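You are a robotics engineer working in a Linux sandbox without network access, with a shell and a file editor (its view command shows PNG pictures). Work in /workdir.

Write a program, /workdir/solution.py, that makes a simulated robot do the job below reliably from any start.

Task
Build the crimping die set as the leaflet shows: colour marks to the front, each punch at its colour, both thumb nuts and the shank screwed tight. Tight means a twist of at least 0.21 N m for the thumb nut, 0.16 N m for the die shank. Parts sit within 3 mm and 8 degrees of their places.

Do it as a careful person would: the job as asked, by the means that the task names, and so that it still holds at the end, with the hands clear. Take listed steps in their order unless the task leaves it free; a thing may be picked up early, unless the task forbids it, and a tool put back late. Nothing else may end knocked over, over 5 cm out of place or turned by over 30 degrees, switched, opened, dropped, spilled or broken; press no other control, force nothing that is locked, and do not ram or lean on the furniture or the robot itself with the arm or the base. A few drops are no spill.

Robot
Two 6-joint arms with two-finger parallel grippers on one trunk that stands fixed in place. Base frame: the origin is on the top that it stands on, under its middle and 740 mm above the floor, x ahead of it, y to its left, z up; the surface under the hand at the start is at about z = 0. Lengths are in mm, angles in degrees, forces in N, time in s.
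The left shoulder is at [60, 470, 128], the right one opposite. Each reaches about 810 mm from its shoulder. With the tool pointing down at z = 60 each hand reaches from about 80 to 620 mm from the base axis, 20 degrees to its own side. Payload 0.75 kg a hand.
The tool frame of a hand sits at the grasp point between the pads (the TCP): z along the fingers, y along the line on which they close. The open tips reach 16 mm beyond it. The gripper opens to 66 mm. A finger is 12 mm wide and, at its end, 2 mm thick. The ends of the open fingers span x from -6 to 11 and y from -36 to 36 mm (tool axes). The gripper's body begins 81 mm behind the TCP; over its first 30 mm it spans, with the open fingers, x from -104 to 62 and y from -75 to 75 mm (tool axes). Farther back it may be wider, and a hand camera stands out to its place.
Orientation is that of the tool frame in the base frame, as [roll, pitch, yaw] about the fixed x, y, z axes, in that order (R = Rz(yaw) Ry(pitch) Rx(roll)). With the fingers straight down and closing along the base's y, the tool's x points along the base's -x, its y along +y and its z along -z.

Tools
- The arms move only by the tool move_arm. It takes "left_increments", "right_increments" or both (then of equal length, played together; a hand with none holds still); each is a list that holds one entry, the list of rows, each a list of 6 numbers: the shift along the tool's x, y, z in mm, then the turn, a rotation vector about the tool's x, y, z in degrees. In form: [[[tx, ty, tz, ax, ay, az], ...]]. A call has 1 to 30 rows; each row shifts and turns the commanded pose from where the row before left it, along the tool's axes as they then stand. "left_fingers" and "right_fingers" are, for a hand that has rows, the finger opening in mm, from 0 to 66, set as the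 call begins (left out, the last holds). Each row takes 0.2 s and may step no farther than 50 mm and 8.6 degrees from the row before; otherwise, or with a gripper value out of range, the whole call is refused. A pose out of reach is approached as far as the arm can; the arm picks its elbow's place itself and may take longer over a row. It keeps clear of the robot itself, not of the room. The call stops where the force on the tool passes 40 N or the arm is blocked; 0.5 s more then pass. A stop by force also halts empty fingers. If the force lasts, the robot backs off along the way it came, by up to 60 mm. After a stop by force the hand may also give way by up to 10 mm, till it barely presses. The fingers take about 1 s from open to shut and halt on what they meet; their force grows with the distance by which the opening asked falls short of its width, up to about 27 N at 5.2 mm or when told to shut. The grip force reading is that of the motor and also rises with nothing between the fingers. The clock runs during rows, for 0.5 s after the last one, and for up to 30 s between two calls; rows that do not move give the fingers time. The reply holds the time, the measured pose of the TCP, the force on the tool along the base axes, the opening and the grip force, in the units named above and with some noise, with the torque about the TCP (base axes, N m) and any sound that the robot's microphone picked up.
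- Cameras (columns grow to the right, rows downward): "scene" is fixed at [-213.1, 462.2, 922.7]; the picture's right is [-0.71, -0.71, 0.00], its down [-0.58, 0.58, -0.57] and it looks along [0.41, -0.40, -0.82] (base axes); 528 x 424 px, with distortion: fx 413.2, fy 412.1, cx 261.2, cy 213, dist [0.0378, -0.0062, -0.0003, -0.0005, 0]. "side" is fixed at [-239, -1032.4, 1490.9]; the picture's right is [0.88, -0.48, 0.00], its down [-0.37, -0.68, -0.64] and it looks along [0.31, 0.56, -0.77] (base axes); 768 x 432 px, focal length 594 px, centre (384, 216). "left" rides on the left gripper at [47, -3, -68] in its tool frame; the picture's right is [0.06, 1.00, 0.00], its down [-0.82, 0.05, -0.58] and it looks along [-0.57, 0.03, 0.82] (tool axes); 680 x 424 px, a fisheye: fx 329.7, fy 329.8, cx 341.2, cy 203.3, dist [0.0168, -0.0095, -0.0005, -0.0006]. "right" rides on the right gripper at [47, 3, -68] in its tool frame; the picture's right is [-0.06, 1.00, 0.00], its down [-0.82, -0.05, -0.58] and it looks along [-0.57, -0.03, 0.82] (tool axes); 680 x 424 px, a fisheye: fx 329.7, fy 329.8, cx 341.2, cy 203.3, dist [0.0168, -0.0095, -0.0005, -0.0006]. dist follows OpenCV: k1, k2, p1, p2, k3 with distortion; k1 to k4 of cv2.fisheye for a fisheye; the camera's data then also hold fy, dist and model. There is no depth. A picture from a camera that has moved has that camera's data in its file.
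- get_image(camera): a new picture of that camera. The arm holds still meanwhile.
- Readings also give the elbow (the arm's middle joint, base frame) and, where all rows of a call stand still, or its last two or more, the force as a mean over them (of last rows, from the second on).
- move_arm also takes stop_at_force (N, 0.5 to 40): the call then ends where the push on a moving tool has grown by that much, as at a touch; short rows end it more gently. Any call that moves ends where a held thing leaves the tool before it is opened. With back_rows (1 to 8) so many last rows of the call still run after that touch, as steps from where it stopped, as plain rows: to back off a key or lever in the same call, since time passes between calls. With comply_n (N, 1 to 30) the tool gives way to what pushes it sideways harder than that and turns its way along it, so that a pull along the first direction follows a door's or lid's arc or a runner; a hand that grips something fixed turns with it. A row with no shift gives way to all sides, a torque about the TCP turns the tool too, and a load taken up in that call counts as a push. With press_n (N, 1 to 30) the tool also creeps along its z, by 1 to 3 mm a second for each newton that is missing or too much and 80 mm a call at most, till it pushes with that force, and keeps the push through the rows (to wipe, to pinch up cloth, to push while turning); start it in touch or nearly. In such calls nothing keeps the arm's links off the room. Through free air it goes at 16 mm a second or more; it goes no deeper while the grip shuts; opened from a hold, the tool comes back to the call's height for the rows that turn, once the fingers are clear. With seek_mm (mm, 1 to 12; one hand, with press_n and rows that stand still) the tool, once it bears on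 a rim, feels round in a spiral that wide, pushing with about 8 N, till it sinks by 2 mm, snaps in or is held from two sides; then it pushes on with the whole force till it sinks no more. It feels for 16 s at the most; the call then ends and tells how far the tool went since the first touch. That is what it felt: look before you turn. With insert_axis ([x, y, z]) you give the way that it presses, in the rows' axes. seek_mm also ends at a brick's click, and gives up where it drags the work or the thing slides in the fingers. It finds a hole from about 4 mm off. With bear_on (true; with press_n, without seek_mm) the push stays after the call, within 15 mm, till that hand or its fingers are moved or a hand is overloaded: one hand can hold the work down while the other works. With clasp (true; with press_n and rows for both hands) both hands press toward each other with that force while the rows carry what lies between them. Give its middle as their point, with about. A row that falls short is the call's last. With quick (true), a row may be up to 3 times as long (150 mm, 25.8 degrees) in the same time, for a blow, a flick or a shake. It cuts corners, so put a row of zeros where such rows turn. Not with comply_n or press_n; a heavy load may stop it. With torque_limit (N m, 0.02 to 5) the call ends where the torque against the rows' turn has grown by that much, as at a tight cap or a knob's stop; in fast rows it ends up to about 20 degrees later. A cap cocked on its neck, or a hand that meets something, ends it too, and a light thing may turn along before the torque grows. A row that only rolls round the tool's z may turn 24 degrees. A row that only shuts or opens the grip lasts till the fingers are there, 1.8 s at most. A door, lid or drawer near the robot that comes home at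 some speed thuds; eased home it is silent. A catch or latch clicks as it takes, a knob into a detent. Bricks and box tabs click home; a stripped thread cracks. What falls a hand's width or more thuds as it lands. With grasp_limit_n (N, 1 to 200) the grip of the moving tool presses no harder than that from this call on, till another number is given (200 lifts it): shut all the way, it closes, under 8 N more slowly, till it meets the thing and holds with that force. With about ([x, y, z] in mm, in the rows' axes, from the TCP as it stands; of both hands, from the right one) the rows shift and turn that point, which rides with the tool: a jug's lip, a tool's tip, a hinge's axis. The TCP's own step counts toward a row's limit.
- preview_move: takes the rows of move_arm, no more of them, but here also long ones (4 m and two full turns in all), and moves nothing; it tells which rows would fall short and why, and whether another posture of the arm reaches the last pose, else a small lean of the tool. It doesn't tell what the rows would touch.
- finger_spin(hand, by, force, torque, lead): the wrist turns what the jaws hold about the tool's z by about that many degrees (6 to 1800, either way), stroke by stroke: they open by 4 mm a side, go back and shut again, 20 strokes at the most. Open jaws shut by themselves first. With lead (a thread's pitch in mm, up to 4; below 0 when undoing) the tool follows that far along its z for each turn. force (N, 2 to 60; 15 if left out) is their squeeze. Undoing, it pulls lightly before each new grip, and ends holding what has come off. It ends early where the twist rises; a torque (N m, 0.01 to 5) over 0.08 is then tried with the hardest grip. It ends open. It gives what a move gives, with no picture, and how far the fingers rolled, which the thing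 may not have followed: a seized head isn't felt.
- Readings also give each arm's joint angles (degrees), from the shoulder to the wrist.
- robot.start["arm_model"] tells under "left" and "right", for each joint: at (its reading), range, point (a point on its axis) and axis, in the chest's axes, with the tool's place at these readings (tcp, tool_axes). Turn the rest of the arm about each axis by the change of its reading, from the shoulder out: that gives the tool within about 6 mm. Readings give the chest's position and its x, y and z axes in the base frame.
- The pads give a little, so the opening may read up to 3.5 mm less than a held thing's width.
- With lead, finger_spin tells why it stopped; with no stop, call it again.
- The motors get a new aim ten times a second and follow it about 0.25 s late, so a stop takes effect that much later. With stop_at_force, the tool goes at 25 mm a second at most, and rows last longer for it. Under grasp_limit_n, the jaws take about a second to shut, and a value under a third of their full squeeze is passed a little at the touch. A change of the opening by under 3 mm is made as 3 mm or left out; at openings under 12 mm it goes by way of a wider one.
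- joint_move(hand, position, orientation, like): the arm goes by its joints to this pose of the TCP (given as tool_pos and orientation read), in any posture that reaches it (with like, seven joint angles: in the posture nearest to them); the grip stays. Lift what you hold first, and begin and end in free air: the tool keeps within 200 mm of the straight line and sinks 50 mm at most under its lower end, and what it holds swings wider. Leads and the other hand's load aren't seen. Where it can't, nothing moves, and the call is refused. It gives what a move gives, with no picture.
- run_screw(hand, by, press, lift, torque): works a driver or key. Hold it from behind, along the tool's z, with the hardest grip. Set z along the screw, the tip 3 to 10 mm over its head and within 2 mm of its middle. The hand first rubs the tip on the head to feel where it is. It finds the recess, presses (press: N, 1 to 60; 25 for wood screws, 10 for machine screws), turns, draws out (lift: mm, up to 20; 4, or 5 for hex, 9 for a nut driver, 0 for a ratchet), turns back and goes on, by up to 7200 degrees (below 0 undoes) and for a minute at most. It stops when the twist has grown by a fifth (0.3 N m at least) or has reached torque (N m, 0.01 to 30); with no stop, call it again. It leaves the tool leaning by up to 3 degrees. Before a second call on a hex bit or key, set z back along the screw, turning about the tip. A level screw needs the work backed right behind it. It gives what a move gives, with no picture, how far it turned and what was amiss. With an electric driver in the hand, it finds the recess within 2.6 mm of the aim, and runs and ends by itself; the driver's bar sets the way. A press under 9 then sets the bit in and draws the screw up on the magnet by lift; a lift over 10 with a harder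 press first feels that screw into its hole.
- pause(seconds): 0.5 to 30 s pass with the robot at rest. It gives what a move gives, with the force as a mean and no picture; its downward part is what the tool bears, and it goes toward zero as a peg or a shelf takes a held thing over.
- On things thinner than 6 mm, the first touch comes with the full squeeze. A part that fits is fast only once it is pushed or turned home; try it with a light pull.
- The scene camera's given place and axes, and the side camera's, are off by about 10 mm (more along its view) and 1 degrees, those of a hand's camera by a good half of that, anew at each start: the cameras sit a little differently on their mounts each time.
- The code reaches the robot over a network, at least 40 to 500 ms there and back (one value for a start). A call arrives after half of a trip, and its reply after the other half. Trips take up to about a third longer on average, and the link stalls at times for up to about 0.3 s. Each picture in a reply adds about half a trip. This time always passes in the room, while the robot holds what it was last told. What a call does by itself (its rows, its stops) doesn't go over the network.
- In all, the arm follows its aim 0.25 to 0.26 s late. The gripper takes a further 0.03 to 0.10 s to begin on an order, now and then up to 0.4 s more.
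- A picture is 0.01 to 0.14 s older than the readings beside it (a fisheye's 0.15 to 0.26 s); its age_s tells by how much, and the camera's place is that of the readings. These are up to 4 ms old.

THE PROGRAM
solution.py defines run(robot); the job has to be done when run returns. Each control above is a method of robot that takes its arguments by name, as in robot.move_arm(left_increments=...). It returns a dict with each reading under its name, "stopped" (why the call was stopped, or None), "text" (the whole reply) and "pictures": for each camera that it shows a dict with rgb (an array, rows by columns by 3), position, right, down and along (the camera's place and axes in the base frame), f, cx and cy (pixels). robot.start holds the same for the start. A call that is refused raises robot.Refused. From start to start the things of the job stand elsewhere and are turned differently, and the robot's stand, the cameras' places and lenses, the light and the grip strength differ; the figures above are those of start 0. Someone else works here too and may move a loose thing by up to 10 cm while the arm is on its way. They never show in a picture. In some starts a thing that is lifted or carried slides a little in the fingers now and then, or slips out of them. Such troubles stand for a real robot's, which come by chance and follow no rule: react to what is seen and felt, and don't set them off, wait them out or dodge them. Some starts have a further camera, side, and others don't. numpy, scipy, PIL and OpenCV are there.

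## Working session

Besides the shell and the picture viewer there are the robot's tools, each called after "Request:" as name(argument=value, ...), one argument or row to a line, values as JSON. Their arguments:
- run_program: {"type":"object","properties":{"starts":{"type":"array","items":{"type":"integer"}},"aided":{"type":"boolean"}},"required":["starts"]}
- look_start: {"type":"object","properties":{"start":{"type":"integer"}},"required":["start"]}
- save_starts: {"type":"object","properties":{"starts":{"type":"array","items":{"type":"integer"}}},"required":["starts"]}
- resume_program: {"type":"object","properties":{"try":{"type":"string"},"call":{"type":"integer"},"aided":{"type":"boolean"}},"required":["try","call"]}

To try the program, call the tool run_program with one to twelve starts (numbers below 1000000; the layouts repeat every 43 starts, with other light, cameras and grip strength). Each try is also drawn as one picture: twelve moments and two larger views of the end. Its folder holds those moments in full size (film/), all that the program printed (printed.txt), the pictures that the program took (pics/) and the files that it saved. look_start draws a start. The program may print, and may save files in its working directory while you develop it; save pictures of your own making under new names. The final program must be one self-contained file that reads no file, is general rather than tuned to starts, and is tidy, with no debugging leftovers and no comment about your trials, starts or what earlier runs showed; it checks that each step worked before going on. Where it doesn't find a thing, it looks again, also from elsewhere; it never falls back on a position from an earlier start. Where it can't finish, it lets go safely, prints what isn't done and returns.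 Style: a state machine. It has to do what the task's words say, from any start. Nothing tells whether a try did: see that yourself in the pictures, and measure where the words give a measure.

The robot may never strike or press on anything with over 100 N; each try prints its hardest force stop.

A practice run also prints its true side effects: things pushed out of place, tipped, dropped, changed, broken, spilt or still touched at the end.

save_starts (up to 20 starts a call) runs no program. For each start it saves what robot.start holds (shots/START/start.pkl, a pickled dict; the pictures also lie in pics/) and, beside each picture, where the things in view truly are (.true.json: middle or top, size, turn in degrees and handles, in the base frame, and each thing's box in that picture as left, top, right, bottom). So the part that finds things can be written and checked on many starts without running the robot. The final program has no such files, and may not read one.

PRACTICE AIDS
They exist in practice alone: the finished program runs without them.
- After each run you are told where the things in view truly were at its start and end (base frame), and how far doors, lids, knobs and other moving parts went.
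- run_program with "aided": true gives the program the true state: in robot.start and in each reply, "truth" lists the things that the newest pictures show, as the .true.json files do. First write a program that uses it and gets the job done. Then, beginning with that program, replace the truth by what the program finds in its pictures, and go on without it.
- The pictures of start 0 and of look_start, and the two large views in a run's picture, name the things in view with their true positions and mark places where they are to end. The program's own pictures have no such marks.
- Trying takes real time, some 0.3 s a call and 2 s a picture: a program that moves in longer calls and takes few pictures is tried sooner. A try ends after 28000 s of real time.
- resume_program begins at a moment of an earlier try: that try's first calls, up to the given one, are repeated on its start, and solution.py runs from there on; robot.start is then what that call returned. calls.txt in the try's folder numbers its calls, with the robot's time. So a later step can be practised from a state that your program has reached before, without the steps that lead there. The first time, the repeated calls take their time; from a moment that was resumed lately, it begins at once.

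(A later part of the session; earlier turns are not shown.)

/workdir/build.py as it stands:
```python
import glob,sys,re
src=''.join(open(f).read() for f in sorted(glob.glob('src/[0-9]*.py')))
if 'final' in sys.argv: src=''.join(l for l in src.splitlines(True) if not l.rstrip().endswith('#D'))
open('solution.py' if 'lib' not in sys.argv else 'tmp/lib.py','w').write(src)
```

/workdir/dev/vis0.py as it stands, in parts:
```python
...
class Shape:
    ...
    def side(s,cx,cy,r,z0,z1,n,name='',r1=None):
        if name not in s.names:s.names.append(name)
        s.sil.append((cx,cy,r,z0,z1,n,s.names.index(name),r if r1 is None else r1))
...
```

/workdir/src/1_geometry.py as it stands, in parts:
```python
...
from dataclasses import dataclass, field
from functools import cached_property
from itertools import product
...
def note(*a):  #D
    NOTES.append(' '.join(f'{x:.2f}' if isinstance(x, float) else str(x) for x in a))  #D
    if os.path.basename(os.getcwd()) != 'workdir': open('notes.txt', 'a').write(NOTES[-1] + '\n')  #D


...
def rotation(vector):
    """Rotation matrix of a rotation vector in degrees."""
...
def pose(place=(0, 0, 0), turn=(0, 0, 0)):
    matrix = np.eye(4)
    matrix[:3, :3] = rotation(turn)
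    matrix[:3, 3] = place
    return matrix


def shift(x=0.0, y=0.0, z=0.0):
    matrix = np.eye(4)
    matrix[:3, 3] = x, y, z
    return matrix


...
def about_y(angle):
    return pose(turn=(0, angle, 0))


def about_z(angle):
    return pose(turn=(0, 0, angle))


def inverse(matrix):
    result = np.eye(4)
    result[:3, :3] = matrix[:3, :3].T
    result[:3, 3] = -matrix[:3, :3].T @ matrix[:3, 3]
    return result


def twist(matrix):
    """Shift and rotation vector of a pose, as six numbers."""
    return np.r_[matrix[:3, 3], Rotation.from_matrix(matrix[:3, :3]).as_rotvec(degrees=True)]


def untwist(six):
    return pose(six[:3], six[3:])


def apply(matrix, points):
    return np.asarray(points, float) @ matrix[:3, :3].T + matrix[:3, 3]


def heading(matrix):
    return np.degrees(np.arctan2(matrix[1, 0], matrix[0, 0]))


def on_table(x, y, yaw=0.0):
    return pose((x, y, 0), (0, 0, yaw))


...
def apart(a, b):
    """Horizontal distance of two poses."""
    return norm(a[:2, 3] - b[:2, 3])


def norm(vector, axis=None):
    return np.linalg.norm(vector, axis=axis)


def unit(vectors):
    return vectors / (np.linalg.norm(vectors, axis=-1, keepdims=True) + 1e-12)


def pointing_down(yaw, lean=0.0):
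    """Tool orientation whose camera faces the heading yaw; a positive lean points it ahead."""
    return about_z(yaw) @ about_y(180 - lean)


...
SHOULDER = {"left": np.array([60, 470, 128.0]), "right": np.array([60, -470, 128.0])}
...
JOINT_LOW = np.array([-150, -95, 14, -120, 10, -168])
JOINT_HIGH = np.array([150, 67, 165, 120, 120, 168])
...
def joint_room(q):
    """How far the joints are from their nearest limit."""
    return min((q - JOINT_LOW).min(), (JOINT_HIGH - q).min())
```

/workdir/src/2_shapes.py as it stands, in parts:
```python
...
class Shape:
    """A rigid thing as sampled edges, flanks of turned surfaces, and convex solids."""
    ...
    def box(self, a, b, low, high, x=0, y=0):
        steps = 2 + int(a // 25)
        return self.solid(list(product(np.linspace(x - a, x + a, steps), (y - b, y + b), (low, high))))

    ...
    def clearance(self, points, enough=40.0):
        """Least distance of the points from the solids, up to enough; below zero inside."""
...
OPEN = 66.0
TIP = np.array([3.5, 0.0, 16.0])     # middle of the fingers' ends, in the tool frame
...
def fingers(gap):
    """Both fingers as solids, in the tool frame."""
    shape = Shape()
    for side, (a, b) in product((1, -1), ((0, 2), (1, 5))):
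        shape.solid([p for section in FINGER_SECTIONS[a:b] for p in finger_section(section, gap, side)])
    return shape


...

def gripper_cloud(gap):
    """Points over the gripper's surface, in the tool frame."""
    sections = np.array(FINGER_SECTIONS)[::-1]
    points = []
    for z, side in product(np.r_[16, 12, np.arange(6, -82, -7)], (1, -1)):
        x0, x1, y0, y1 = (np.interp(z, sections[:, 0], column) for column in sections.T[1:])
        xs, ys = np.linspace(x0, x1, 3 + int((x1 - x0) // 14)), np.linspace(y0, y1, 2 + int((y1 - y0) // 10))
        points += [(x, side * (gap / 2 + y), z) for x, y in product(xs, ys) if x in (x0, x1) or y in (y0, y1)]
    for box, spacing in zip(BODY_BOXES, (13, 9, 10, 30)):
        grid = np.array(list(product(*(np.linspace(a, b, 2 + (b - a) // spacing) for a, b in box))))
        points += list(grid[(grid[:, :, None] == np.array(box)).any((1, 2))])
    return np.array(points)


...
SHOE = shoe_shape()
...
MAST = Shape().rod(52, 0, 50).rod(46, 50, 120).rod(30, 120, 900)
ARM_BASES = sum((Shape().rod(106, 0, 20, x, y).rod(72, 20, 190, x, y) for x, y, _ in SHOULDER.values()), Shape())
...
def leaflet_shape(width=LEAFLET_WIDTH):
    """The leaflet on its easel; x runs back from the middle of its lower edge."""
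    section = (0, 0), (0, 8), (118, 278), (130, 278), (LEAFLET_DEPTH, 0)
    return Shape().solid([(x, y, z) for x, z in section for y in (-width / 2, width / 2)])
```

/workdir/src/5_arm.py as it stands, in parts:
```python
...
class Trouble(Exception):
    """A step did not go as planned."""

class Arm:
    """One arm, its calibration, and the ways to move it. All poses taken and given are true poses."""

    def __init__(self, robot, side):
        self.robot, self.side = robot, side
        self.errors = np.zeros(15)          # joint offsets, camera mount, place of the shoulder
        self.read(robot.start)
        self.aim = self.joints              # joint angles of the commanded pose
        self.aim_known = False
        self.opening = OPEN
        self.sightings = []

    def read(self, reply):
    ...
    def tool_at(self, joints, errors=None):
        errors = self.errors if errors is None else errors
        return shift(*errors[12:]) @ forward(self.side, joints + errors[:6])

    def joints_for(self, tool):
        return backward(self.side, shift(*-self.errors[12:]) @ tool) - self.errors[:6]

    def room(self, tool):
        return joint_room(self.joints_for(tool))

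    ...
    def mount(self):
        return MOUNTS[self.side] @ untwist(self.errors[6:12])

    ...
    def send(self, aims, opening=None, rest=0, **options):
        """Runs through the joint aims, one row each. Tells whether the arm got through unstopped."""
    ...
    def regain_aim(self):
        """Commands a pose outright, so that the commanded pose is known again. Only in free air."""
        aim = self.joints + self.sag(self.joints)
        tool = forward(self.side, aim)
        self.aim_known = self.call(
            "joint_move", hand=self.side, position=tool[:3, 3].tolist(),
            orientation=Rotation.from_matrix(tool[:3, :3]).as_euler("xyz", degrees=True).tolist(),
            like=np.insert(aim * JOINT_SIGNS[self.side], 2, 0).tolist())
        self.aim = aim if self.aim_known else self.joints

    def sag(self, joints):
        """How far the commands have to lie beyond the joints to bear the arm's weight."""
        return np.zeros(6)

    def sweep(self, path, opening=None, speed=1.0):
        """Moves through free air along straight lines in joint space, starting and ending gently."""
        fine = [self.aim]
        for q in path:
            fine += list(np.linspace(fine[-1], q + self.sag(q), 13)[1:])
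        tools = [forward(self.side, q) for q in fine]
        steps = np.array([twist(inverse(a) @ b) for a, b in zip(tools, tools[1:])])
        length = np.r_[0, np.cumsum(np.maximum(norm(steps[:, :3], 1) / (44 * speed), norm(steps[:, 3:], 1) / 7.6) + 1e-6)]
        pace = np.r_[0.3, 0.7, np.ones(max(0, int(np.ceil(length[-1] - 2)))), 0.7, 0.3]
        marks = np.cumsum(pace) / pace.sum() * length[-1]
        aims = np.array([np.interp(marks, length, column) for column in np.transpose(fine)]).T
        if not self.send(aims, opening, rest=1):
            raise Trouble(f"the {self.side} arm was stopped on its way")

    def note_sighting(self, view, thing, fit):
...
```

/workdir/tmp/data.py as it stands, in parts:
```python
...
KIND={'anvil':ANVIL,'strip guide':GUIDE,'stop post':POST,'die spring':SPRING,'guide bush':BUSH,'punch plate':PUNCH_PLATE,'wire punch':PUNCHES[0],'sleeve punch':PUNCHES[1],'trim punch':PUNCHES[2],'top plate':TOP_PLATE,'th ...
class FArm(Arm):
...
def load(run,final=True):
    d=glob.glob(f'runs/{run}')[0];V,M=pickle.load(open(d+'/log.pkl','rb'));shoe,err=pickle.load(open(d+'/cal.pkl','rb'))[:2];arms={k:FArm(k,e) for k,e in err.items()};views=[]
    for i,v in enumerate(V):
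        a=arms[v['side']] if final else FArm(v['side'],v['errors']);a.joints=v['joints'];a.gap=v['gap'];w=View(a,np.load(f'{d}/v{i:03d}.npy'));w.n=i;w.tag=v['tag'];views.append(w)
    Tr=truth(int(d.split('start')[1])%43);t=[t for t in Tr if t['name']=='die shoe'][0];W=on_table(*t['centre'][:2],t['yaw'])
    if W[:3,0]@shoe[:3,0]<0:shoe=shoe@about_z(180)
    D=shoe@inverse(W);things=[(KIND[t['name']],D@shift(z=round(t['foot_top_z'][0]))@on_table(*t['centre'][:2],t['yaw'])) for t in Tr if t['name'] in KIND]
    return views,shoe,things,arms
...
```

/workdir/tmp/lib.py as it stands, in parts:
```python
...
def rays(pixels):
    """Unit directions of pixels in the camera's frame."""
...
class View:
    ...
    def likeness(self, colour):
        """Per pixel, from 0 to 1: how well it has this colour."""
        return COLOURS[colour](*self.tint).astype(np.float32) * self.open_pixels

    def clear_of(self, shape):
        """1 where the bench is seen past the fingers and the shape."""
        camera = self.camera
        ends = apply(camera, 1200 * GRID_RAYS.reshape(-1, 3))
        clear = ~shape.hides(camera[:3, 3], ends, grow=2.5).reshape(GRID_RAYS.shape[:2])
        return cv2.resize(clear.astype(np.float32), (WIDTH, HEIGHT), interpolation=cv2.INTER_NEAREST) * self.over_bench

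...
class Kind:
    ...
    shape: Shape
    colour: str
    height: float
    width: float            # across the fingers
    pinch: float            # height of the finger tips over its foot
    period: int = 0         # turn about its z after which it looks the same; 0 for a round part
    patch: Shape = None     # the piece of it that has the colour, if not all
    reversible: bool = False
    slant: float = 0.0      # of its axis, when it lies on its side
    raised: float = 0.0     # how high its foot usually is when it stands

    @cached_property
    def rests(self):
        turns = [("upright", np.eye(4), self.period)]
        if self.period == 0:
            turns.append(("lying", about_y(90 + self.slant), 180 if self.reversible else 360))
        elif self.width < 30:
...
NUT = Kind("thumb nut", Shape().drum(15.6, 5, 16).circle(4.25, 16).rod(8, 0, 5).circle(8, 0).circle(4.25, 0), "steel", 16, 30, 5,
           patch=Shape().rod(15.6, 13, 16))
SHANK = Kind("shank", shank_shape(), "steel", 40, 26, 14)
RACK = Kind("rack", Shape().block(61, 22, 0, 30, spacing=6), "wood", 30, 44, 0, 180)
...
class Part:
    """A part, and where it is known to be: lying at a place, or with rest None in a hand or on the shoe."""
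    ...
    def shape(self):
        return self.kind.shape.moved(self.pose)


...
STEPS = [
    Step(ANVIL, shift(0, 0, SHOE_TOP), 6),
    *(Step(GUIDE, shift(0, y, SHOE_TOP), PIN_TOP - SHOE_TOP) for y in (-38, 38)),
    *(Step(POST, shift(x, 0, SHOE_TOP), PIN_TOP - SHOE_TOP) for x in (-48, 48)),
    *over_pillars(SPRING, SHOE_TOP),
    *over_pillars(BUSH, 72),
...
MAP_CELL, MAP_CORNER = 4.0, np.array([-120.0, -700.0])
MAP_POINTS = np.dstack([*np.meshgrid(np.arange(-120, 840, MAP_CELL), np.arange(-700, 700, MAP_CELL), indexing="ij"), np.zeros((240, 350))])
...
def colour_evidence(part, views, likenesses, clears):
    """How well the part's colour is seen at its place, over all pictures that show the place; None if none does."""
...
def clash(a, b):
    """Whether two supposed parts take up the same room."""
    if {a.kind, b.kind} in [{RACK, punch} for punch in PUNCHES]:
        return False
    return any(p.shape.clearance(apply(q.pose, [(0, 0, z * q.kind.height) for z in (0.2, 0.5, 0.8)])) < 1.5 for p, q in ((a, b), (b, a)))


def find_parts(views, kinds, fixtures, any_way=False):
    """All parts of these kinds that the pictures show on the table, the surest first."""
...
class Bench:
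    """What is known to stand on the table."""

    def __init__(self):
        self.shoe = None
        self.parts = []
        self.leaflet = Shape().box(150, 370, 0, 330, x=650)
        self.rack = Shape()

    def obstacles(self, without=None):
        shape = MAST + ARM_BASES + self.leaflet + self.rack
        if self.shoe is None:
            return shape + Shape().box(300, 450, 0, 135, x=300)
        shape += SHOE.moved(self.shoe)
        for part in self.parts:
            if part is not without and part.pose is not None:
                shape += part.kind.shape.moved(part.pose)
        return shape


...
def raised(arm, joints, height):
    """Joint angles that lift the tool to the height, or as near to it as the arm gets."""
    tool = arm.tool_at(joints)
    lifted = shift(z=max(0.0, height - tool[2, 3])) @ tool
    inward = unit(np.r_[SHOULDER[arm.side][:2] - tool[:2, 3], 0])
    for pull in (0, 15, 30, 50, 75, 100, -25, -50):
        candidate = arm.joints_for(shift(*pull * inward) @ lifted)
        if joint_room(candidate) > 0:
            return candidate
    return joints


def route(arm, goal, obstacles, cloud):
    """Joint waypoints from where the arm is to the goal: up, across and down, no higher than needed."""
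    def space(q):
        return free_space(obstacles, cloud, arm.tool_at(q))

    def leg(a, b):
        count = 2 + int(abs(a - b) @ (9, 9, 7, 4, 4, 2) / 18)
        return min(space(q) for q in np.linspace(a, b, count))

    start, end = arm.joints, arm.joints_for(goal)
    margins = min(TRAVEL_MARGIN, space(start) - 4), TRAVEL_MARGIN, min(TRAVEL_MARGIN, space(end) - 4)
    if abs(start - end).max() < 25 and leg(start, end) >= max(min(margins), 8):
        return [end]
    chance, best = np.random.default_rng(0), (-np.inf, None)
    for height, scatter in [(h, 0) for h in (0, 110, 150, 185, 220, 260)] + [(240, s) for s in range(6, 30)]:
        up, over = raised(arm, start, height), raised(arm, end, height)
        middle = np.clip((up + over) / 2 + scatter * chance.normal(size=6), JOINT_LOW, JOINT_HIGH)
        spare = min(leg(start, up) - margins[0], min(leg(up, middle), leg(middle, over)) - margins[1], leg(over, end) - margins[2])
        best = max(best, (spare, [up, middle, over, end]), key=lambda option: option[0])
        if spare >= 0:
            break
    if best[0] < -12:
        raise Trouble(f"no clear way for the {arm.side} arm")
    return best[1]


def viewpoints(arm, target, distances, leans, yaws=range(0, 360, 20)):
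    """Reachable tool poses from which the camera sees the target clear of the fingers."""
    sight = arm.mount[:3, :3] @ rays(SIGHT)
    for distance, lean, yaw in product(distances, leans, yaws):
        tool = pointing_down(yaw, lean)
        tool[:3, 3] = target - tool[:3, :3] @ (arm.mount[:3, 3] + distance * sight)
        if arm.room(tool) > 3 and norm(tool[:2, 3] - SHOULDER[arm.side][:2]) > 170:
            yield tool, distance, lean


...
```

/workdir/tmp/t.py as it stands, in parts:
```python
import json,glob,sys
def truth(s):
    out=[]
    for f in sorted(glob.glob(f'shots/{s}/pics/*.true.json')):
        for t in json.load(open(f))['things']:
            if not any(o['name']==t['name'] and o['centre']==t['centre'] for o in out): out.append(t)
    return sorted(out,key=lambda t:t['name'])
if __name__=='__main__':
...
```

```bash
cd /workdir; python - <<'E'
s=open('src/5_arm.py').read()
s=s.replace('''class Arm:
''','''FRICTION = np.array([0.26, 0.5, 0.45, 0.09, 0.1, 0.3])       # how far a joint trails its command
JOINT_TOLERANCE = np.array([0.025, 0.025, 0.035, 0.06, 0.06, 0.15])


def sag(joints):
    """How far the commands have to lie beyond the joints to bear the arm's weight."""
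    _, q2, q3, q4, q5, _ = np.radians(joints)
    upper, fore = np.sin(q2 + 0.2), np.sin(q2 + q3)
    hand = fore * np.cos(q5) + np.cos(q2 + q3) * np.sin(q5) * np.cos(q4)
    return np.array([0, -upper - 0.5 * fore, -0.62 * fore, 0.65 * np.sin(q4) * np.sin(q5) * fore, -0.45 * hand, 0])


class Arm:
''',1)
a=s.index("    def sag(self");b=s.index("    def sweep")
s=s[:a]+s[b:]
s=s.replace("self.sag(","sag(")
s=s.replace("        self.opening = OPEN\n","        self.bias = np.zeros(6)             # what the commands need beyond sag and friction\n        self.opening = OPEN\n")
s=s.replace('''        fine = [self.aim]
        for q in path:
            fine += list(np.linspace(fine[-1], q + sag(q), 13)[1:])
''','''        fine, start = [self.aim], self.joints
        for q in path:
            fine += list(np.linspace(fine[-1], q + sag(q), 13)[1:])
''')
s=s.replace('''        if not self.send(aims, opening, rest=1):
            raise Trouble(f"the {self.side} arm was stopped on its way")
''','''        aims += FRICTION * np.clip(2 * np.diff([start, *aims], axis=0), -1, 1)
        self.bias = np.zeros(6)
        if not self.send(aims, opening, rest=1):
            raise Trouble(f"the {self.side} arm was stopped on its way")

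    def nudge(self, goal, opening=None, rest=0, learn=True):
        """One straight move toward the goal that allows for the joints' friction, and learns what is still missing."""
        start, before = self.tool, self.joints
        way = twist(inverse(start) @ goal)
        rows = int(np.ceil(max(norm(way[:3]) / 14, norm(way[3:]) / 5, 0.5)))
        error = self.joints_for(goal) - before
        direction = np.sign(error) * (abs(error) > JOINT_TOLERANCE)
        path = [self.joints_for(start @ untwist(way * (row + 1) / rows)) for row in range(rows)]
        aims = [np.where(direction != 0, q + sag(q) + self.bias + direction * FRICTION, self.aim) for q in path]
        if not self.send(aims, opening, rest):
            raise Trouble(f"the {self.side} arm was stopped")
        if learn:
            moved, lag = self.joints - before, self.aim - self.joints - sag(self.joints)
            stuck = np.clip(self.bias, lag - FRICTION, lag + FRICTION) + 0.03 * direction
            self.bias = np.clip(np.where(moved * direction > 0.08, lag - direction * FRICTION, stuck), -3, 3)

    def miss(self, goal, point):
        """How far a point of the tool is from where the goal would put it."""
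        return apply(goal, point) - apply(self.tool, point)

    def settle(self, goal, point=TIP, tolerance=0.8, tries=5, opening=None):
        """Nudges in free air until the point is at its place, sideways within the tolerance."""
        for attempt in range(tries):
            self.nudge(goal, opening)
            miss = self.miss(goal, point)
            if norm(miss[:2]) < tolerance and abs(miss[2]) < tolerance + 0.5 and norm(twist(inverse(self.tool) @ goal)[3:]) < tolerance + 0.1:
                break
        note("   settle", attempt + 1, miss, twist(inverse(self.tool) @ goal)[3:], self.force)  #D

    def lower(self, goal, steps, force=8.0, point=TIP):
        """Goes down the goal's vertical until it is there or bears on something; gives the height that is left."""
        free, bias, stalls = [], self.bias, 0
        trace = []  #D
        while (left := -self.miss(goal, point)[2]) > 0.4:
            step = min(steps(left), left + 0.3)
            self.nudge(shift(z=left - step) @ goal)
            gone = left + self.miss(goal, point)[2]
            push = self.force[2] - np.median(free[-4:]) if free else 0.0
            trace.append(f"{left - gone:.1f}:{self.miss(goal, point)[0]:.1f},{self.miss(goal, point)[1]:.1f}:{self.force[2]:.0f}")  #D
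            if gone > 0.6 * step and push < force:
                free.append(self.force[2])
                bias, stalls = self.bias, 0
            else:
                stalls += 1
                if push > 2.5 * force or (gone < 0.5 * step and push > force) or stalls > 4:
                    break
        note("   lower", " ".join(trace))  #D
        self.bias = bias
        return -self.miss(goal, point)[2]

    def rise(self, height, step=100.0):
        """Goes straight up, correcting after each step."""
        start = self.tool
        for z in np.linspace(0, height, int(np.ceil(height / step)) + 1)[1:]:
            goal = shift(z=z) @ start
            if self.room(goal) > -2:
                self.nudge(goal)

    def set_fingers(self, opening):
        self.send([], opening, rest=4)
''')
open('src/5_arm.py','w').write(s)
E
cat > src/6_bench.py <<'E'
# ---------------------------------------------------------------- the bench and the ways across it

SIGHT = np.array([341.0, 120.0])     # the pixel at which things are looked at: clear of the fingers
TRAVEL_MARGIN = 24.0


class Bench:
    """What is known to stand on the table."""

    def __init__(self):
        self.shoe = None
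        self.leaflet = leaflet_shape(760).moved(shift(470))
        self.parts = [Part(step.kind) for step in STEPS] + [Part(RACK)]
        self.bare = None

    @property
    def loose(self):
        return [part for part in self.parts if part.rest is not None]

    def assembly(self, without=None):
        """The shoe with all that is on it, in its own frame."""
        return sum((part.shape for part in self.parts if part.seated and part is not without), SHOE)

    def fixtures(self, without=None):
        if self.shoe is None:
            return MAST + ARM_BASES + self.leaflet + Shape().box(300, 400, 0, 130, x=300)
        return MAST + ARM_BASES + self.leaflet + self.assembly(without).moved(self.shoe)

    def obstacles(self, without=None):
        return sum((part.shape for part in self.loose if part is not without), self.fixtures(without))

    def is_bare(self, points):
        cells = np.round((np.asarray(points)[:, :2] - MAP_CORNER) / MAP_CELL).astype(int)
        return self.bare[tuple(np.clip(cells, 0, np.subtract(self.bare.shape, 1)).T)] > 0.5

    def is_on_table(self, part):
        x, y = part.place[:2, 3]
        ring = [(x + 45 * np.cos(a), y + 45 * np.sin(a)) for a in np.arange(16) * np.pi / 8]
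        return -45 < x < 740 and abs(y) < 640 and self.is_bare(ring).mean() > 0.4

    def update(self, views, held=None, any_way=False):
        """Takes in where the pictures show the loose parts; a part that has gone from its place counts as lost."""
        wanted = [part for part in self.parts if not part.seated and part is not held]
        fixtures = self.fixtures()
        found = [part for part in find_parts(views, list(dict.fromkeys(part.kind for part in wanted)), fixtures, any_way)
                 if part.score > 0.4 and self.is_on_table(part)]
        clears = [view.clear_of(fixtures) for view in views]
        unconfirmed = []
        for part in wanted:
            same = [new for new in found if new.kind is part.kind and part.rest and apart(new.place, part.place) < 20]
            if same:
                found.remove(same[0])
                part.rest, part.place = same[0].rest, same[0].place
                continue
            if part.rest and part.kind is not RACK:
                likenesses = [view.likeness(part.kind.colour) for view in views]
                evidence = colour_evidence(part, views, likenesses, clears)
                if evidence is not None and evidence < 0.2:
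                    part.rest = None
            unconfirmed.append(part)
        for new in found:
            owners = [part for part in unconfirmed if part.kind is new.kind
                      and (part.rest is None or (new.score > 0.6 and apart(new.place, part.place) < 125))]
            if owners and not any(clash(new, part) for part in self.loose if part not in owners):
                part = min(owners, key=lambda part: part.rest is not None)
                part.rest, part.place = new.rest, new.place
                unconfirmed.remove(part)
                note("found", part.kind.name, part.rest.name, new.score, part.place[:3, 3], heading(part.place))  #D


def free_space(obstacles, cloud, tool, enough=40.0):
    points = apply(tool, cloud)
    return min(obstacles.clearance(points, enough), points[:, 2].min())


def raised(arm, joints, height):
    """Joint angles that lift the tool to the height, or as near to it as the arm gets."""
    tool = arm.tool_at(joints)
    lifted = shift(z=max(0.0, height - tool[2, 3])) @ tool
    inward = unit(np.r_[SHOULDER[arm.side][:2] - tool[:2, 3], 0])
    for pull in (0, 15, 30, 50, 75, 100, -25, -50):
        candidate = arm.joints_for(shift(*pull * inward) @ lifted)
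        if joint_room(candidate) > min(0, joint_room(joints) - 1):
            return candidate
    return joints


def route(arm, goal, obstacles, cloud):
    """Joint waypoints from where the arm is to the goal: up, across and down, no higher than needed."""
    start, end = arm.joints, arm.joints_for(goal)
    ends = [(tool[:3, 3], free_space(obstacles, cloud, tool) - 4) for tool in (arm.tool, goal)]

    def spare(q):
        tool = arm.tool_at(q)
        needed = min([TRAVEL_MARGIN] + [space + 0.15 * norm(tool[:3, 3] - place) for place, space in ends])
        return free_space(obstacles, cloud, tool) - needed

    def least_spare(path):
        least = np.inf
        for a, b in zip([start] + path, path):
            for q in np.linspace(a, b, 2 + int(abs(a - b) @ (8, 8, 6, 3, 3, 2) / 20))[1:]:
                least = min(least, spare(q))
                if least < best[0]:
                    return least
        return least

    def paths():
        if abs(start - end).max() < 25:
            yield [end]
        for height in (130, 165, 200, 240, 290):
            yield [raised(arm, start, height), raised(arm, end, height), end]
        chance = np.random.default_rng(0)
        for scatter in np.linspace(5, 35, 40):
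            up, over = raised(arm, start, 240), raised(arm, end, 240)
            yield [up, np.clip((up + over) / 2 + scatter * chance.normal(size=6), JOINT_LOW, JOINT_HIGH), over, end]

    best = -14.0, None
    for path in paths():
        best = max(best, (least_spare(path), path), key=lambda option: option[0])
        if best[0] >= 0:
            break
    if best[1] is None:
        raise Trouble(f"no clear way for the {arm.side} arm")
    return best[1]


def viewpoints(arm, target, distances, leans):
    """Reachable tool poses from which the camera sees the target clear of the fingers."""
    sight = arm.mount[:3, :3] @ rays(SIGHT)
    for distance, lean, yaw in product(distances, leans, range(0, 360, 20)):
        tool = pointing_down(yaw, lean)
        tool[:3, 3] = target - tool[:3, :3] @ (arm.mount[:3, 3] + distance * sight)
        if arm.room(tool) > 3 and norm(tool[:2, 3] - SHOULDER[arm.side][:2]) > 170:
            yield tool, distance, lean


E
cat > src/7_plan.py <<'E'
# ---------------------------------------------------------------- choosing arm, grasp and way

HOVER = 55.0            # over a grasp, where the part is looked at
ENTRY_HOVER = 14.0      # over the height at which a part starts to engage
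RELAY_COST = 10.0
FITTING_LEANS, CARRYING_LEANS = (0, 10, -10, 18, 25), (0, 12, -12, 24, -24, 34, 42)
NEXT_REST = {"lying": "upright", "on end": "upright", "on its side": "on end"}


@dataclass
class Move:
    """One pick and place. grasp is the tool's pose in the part's frame; target the part's pose at the end."""
    arm: Arm
    grasp: np.ndarray
    target: np.ndarray
    cost: float
    rest: Rest = None       # how it will lie on the table; None if it goes to its seat


def cheapest(moves):
    return min((move for move in moves if move), key=lambda move: move.cost, default=None)


def spans(kind, grasp):
    """The part's width between the pads, and the opening with which the fingers come down around it."""
    bounds = kind.shape.moved(inverse(grasp)).bounds
    low, high = bounds[:, 0], bounds[:, 1]
    between = (low[:, 2] < TIP[2] - 1) & (high[:, 2] > 0) & (low[:, 0] < 8) & (high[:, 0] > 0)
    width = 2 * abs(bounds[between, :, 1]).max() if between.any() else kind.width
    return width, min(OPEN, width + 18)


def strain(q):
    """How awkward a posture is for careful work."""
    stretched, flat_wrist, near_limit = max(0, 45 - q[2]) / 12, max(0, 35 - q[4]) / 15, max(0, 14 - joint_room(q)) / 7
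    return stretched ** 2 + flat_wrist ** 2 + near_limit ** 2 + (q[5] / 140) ** 2


class Planner:
    """Plans the next move of one part among the things on the bench."""

    def __init__(self, arms, bench, part, step, refused):
        self.arms, self.bench, self.part, self.kind, self.step, self.refused = arms, bench, part, part.kind, step, refused
        self.obstacles = bench.obstacles(without=part)
        self.seat = bench.shoe @ step.seat

    def best_tool(self, arm, tools, cloud, hover, least):
        """Cost and index of the best of these tool poses, each reached straight down from hover above it."""
        ranked = []
        for index, tool in enumerate(tools):
            postures = [arm.joints_for(shift(z=z) @ tool) for z in (0, hover)]
            if min(map(joint_room, postures)) > 1 and not any(abs(postures[0] - q).max() < 9 for side, q in self.refused if side == arm.side):
                ranked.append((max(map(strain, postures)), index))
        best = np.inf, None
        for cost, index in sorted(ranked):
            if cost >= best[0]:
                break
            points = apply(tools[index], cloud)
            if points[:, 2].min() < 1 or points[cloud[:, 2] < -30, 2].min() < 9:
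                continue
            space = min(self.obstacles.clearance(points[cloud[:, 2] < limit] + (0, 0, z), 18) for z, limit in ((0, -3), (12, 20), (30, 20), (hover, 20)))
            if space > least and self.obstacles.clearance(points, 5) > 0.8:
                best = min(best, (cost + (max(0, 14 - space) / 4) ** 2, index))
        return best

    def picks(self, arm, part, leans, turning):
        """Grasps by which the arm can take the part, with their costs."""
        kind, placed = self.kind, part.pose
        vertical = abs(placed[2, 2]) > 0.9
        across = placed[:3, 2 if part.rest.name == "on its side" else 1]
        facing = np.degrees(np.arctan2(-across[0], across[1]))
        for lean, yaw in product(leans, (facing, facing + 180)[:1 if vertical and not kind.period else 2]):
            tool = pointing_down(yaw, lean)
            if part.rest.name == "upright":
                tool[:3, 3] = apply(placed, (0, 0, kind.pinch)) - tool[:3, :3] @ (TIP * (not self.step.torque, 1, 1) + (0, 0, -abs(lean) / 14))
            else:
                ahead = rotation((0, 0, yaw))[:, 0] * -np.sign(lean) * turning * (kind.period > 0 or not vertical)
                middle = apply(placed, (0, 0, kind.height / 2))
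                reach = np.vstack(part.shape.corners) - middle
                point = middle + ahead * max(0, (reach @ ahead).max() - 8) + (0, 0, max(0, reach[:, 2].max() - 14))
                tool[:3, 3] = point - tool[:3, :3] @ (TIP - (0, 0, 4))
            grasp = inverse(placed) @ tool
            turns = [about_z(angle) for angle in range(0, 360 if vertical and not kind.period else 1, 15)]
            cost, index = self.best_tool(arm, [placed @ turn @ grasp for turn in turns], gripper_cloud(spans(kind, grasp)[1]), HOVER, 4)
            if index is not None:
                yield cost, turns[index] @ grasp, lean

    def seating(self, arm, grasp):
        """Cost and pose of the best way to hold the part in its seat with this grasp."""
        targets = [self.seat @ about_z(angle) for angle in range(0, 360, self.kind.period or 15)]
        cloud = gripper_cloud(min(OPEN, spans(self.kind, grasp)[0] + 8))
        cost, index = self.best_tool(arm, [target @ grasp for target in targets], cloud, self.step.entry + ENTRY_HOVER, 2.5)
        return cost, None if index is None else targets[index]

    def direct(self, part):
        if part.rest.name != "upright":
            return None
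        best = None
        for lean, arm in product(FITTING_LEANS[:1] if self.step.torque else FITTING_LEANS, self.arms):
            if best is None or (lean / 10) ** 2 < best.cost:
                for cost, grasp, _ in self.picks(arm, part, [lean], False):
                    seating, target = self.seating(arm, grasp)
                    if target is not None:
                        best = cheapest([best, Move(arm, grasp, target, 0.5 * cost + seating + (lean / 10) ** 2)])
        return best

    def spots(self, rest, arms):
        """Free places on the table for the part, those handiest for the arms first."""
        def far(spot):
            return sum((max(0, abs(norm(spot - SHOULDER[arm.side][:2]) - 360) - 50) / 50) ** 2 for arm in arms) + norm(spot - self.seat[:2, 3]) / 400

        (x0, y0, _), (x1, y1, _) = rest.shape.bounds[:, 0].min(0) - 6, rest.shape.bounds[:, 1].max(0) + 6
        footprint = np.array(list(product(np.arange(x0, x1 + 8, 8), np.arange(y0, y1 + 8, 8), [8])))
        for spot in sorted(np.array(list(product(range(40, 520, 22), range(-440, 441, 22))), float), key=far):
            places = [on_table(*spot, yaw) for yaw in range(0, 360, 30)]
            if self.obstacles.clearance(np.array([[*spot, 8]])) > 30:
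                places = [place for place in places if self.bench.is_bare(apply(place, footprint)).all()
                          and self.obstacles.clearance(apply(place, footprint)) > 16]
                if places:
                    yield places

    def via_table(self, part, rest, then):
        """The best move that sets the part down to lie in this way; then gives the move that would follow."""
        turning = rest is not part.rest
        leans = (-38, -34, 52, 56) if turning else CARRYING_LEANS if part.rest.name == "upright" else (0, 12, -12)
        picks = [(arm, *pick) for arm in self.arms for pick in self.picks(arm, part, leans, turning)]
        if not picks:
            return None
        fitters = [arm for arm in self.arms if norm(self.seat[:2, 3] - SHOULDER[arm.side][:2]) < 640]
        fitter = min(fitters or self.arms, key=lambda arm: norm(self.seat[:2, 3] - SHOULDER[arm.side][:2]))
        carrier = min(picks, key=lambda pick: pick[1])[0]
        lift = shift(z=-self.kind.raised * (rest.name == "upright"))
        flips = [about_z(0), about_z(180)] + [about_y(180) @ shift(z=-self.kind.height) @ about_z(a) for a in (0, 180) if self.kind.reversible]
        moves = []
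        for places, _ in zip(self.spots(rest, [carrier] if turning else [carrier, fitter]), range(40)):
            if self.kind.period:
                groups = [[place] for place in places]
            else:
                groups = [places] if rest.name != "lying" else [[place] for place in places]
            for group in groups:
                options = []
                for arm, cost, grasp, lean in picks:
                    targets = [place @ lift @ rest.part @ (flip if turning else np.eye(4)) for place in group for flip in flips[:4 if turning else 1]]
                    if not self.kind.period and not turning and abs(rest.part[2, 2]) > 0.9:
                        grasp_turn = about_z(-heading(grasp))
                        targets = [target @ grasp_turn for target in targets]
                    targets = [target for target in targets if (target @ grasp)[2, 2] < -0.5 and abs((target @ grasp)[2, 1]) < 0.1]
                    cloud = gripper_cloud(spans(self.kind, grasp)[1])
                    placing, index = self.best_tool(arm, [target @ grasp for target in targets], cloud, 35, 6)
                    if index is not None:
                        options.append(Move(arm, grasp, targets[index], 0.5 * (cost + placing) + (not turning) * (lean / 25) ** 2, rest))
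                move = cheapest(options)
                following = move and then(Part(self.kind, rest, group[0]))
                if following:
                    move.cost += RELAY_COST + following.cost
                    moves.append(move)
            if len(moves) >= 5:
                break
        return cheapest(moves)

    def turn_over(self, part):
        """A move that brings a part a quarter turn nearer to standing."""
        name = NEXT_REST.get(part.rest.name, "on end" if self.kind.period else "lying")
        rest = next((rest for rest in self.kind.rests if rest.name == name), None)
        return rest and self.via_table(part, rest, lambda later: (name == "upright" and self.direct(later)) or Move(None, None, None, 3 * RELAY_COST))

    def plan(self):
        part = self.part
        if part.rest.name != "upright":
            return self.turn_over(part) or self.via_table(part, part.rest, self.turn_over)
        direct = self.direct(part)
        if direct and direct.cost < RELAY_COST + 2:
            return direct
        return cheapest([direct, self.via_table(part, part.rest, self.direct)])


E
python - <<'E'
s=open('/workdir/src/2_shapes.py').read()
s=s.replace('''def gripper_cloud(gap):
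    """Points over the gripper's surface, in the tool frame."""
''','''def gripper_cloud(gap):
    """Points over the gripper's surface, in the tool frame."""
    return shut_gripper_cloud() + np.outer(np.sign(shut_gripper_cloud()[:, 1]) * (shut_gripper_cloud()[:, 2] > -81) * (shut_gripper_cloud()[:, 0] < 36), (0, gap / 2, 0))


@cache
def shut_gripper_cloud():
''').replace("points += [(x, side * (gap / 2 + y), z) for x, y in product(xs, ys)","points += [(x, side * (y + 0.01), z) for x, y in product(xs, ys)")
s=s.replace('''    return shut_gripper_cloud() + np.outer(np.sign(shut_gripper_cloud()[:, 1]) * (shut_gripper_cloud()[:, 2] > -81) * (shut_gripper_cloud()[:, 0] < 36), (0, gap / 2, 0))
''','''    points = shut_gripper_cloud()
    on_finger = (points[:, 2] > -81) & (points[:, 0] < 36)
    return points + np.outer(np.sign(points[:, 1]) * on_finger, (0, gap / 2, 0))
''')
open('/workdir/src/2_shapes.py','w').write(s)
s=open('/workdir/src/1_geometry.py').read().replace("from functools import cached_property","from functools import cache, cached_property")
open('/workdir/src/1_geometry.py','w').write(s)
E
python build.py lib; cat > tmp/t8.py <<'E'
import sys; sys.path.insert(0,'tmp')
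from data import *
for s in eval(sys.argv[1]):
    Tr=truth(s);t=[t for t in Tr if t['name']=='die shoe'][0];b=Bench();b.shoe=on_table(*t['centre'][:2],t['yaw']);b.bare=np.ones(MAP_POINTS.shape[:2]);arms=[FArm(h,np.zeros(15)) for h in('right','left')]
    xs=max(t['centre'][0] for t in Tr if abs(t['centre'][1])<250);b.leaflet=leaflet_shape().moved(shift(max(490,xs+60)))
    for t in Tr:
        if t['name'] in KIND:
            p=next(p for p in b.parts if p.kind is KIND[t['name']] and p.rest is None);p.rest=p.kind.rests[0];p.place=on_table(*t['centre'][:2],t['yaw'])
    p=b.parts[-3];p.rest=NUT.rests[0];p.place=on_table(360,-380);p=b.parts[-2];p.rest=SHANK.rests[1];p.place=on_table(300+s*5,-470,s*77)
    out=[];t0=time.time()
    for st in STEPS:
        p=next((p for p in b.loose if p.kind is st.kind),None);o=''
        if p is None:out.append('?');continue
        for k in range(4):
            t1=time.time();m=Planner(arms,b,p,st,[]).plan()
            if m is None:o+='FAIL';break
            lean=np.degrees(np.arcsin((p.pose@m.grasp)[2,0]));o+=f"{m.arm.side[0]}{-lean:.0f}"+(f"[{time.time()-t1:.0f}s]" if time.time()-t1>4 else '')
            if m.rest is None:o+=f"({m.cost:.0f})";break
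            o+='>';p.rest=m.rest;P=m.target@inverse(m.rest.part);p.place=on_table(*P[:2,3],heading(P))
        p.rest=None;p.place=st.seat;p.seated=True;out.append(st.kind.name.split()[-1][:3]+':'+o.replace('-0','0'))
    print(s,f'{time.time()-t0:.0f}s',' '.join(out),flush=True)
E
(python tmp/t8.py "[0,2,5,9]" & python tmp/t8.py "[13,14,21,24]"; wait)
```

```text
13 2s anv:l-24>l0(5) gui:r0(5) gui:l0(5) pos:l10(6) pos:l10(4) spr:l0(3) spr:r18(6) bus:l-10(8) bus:l25(10) pla:l10(1) pun:r0(0) pun:r0(0) pun:r0(0) pla:r0(0) nut:r0(0) nut:r0(0) sha:r-38>r0(0)
0 7s anv:l0>r0(4) gui:l0>r0(5) gui:l0>r0(5) pos:r0(5) pos:l0>r10(4) spr:r10(4) spr:l-12>r0(3) bus:l0>r0(5) bus:l0>r0(5) pla:r10(2) pun:r0(0) pun:r0(0) pun:r0(0) pla:r0(0) nut:r0(0) nut:r0(0) sha:r-38>r0(0)
2 1s anv:l0(4) gui:FAIL gui:l0(5) pos:l10(4) pos:l10(4) spr:l0(3) spr:l-10(7) bus:l0(5) bus:l10(6) pla:l0(1) pun:r0(0) pun:r0(0) pun:r0(0) pla:r0(0) nut:r0(0) nut:r0(0) sha:r-34>r0(0)
14 7s anv:l0>r0(4) gui:l0>r0(6) gui:r0(5) pos:l0>r10(4) pos:r18(5) spr:l0>r0(3) spr:l0>r0(3) bus:l0>r0(5) bus:r18(9) pla:r10(1) pun:r0(0) pun:r0(0) pun:r0(0) pla:r0(0) nut:r0(0) nut:r0(0) sha:r-38>r0(0)
5 2s anv:l0(4) gui:l0(5) gui:l0(5) pos:l10(4) pos:l10(6) spr:l18(6) spr:l0(3) bus:r0(6) bus:l0(5) pla:r10(1) pun:r0(0) pun:r0(0) pun:r0(0) pla:r0(0) nut:r0(0) nut:r0(0) sha:r-38>r0(0)
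9 5s anv:l0(4) gui:r10(6) gui:l0(5) pos:l10(5) pos:l0(4) spr:l0(3) spr:l10(4) bus:l0(5) bus:l10(6) pla:l0(0) pun:r0>l0(0) pun:r0>l0(0) pun:r0(1) pla:r0>l0(1) nut:r0>l0(0) nut:r0(0) sha:r-38>l0(0)
21 5s anv:r0(4) gui:l0(5) gui:l10(7) pos:l10(5) pos:l18(4) spr:l0(3) spr:l25(11) bus:l0(5) bus:l25(10) pla:l10(2) pun:r0(0) pun:r0(0) pun:r0(0) pla:r0(0) nut:r0>l0(0) nut:r0(0) sha:r12>r52>r0(0)
24 6s anv:r0(4) gui:l-12>r-10(7) gui:l18(11) pos:r10(4) pos:l0>r10(4) spr:r10(4) spr:l0>r0(3) bus:r25(9) bus:l0>r0(5) pla:r-10(4) pun:r0(0) pun:r0(0) pun:r0(0) pla:r0(1) nut:r0(0) nut:r0(0) sha:r-38>r0(0)
```

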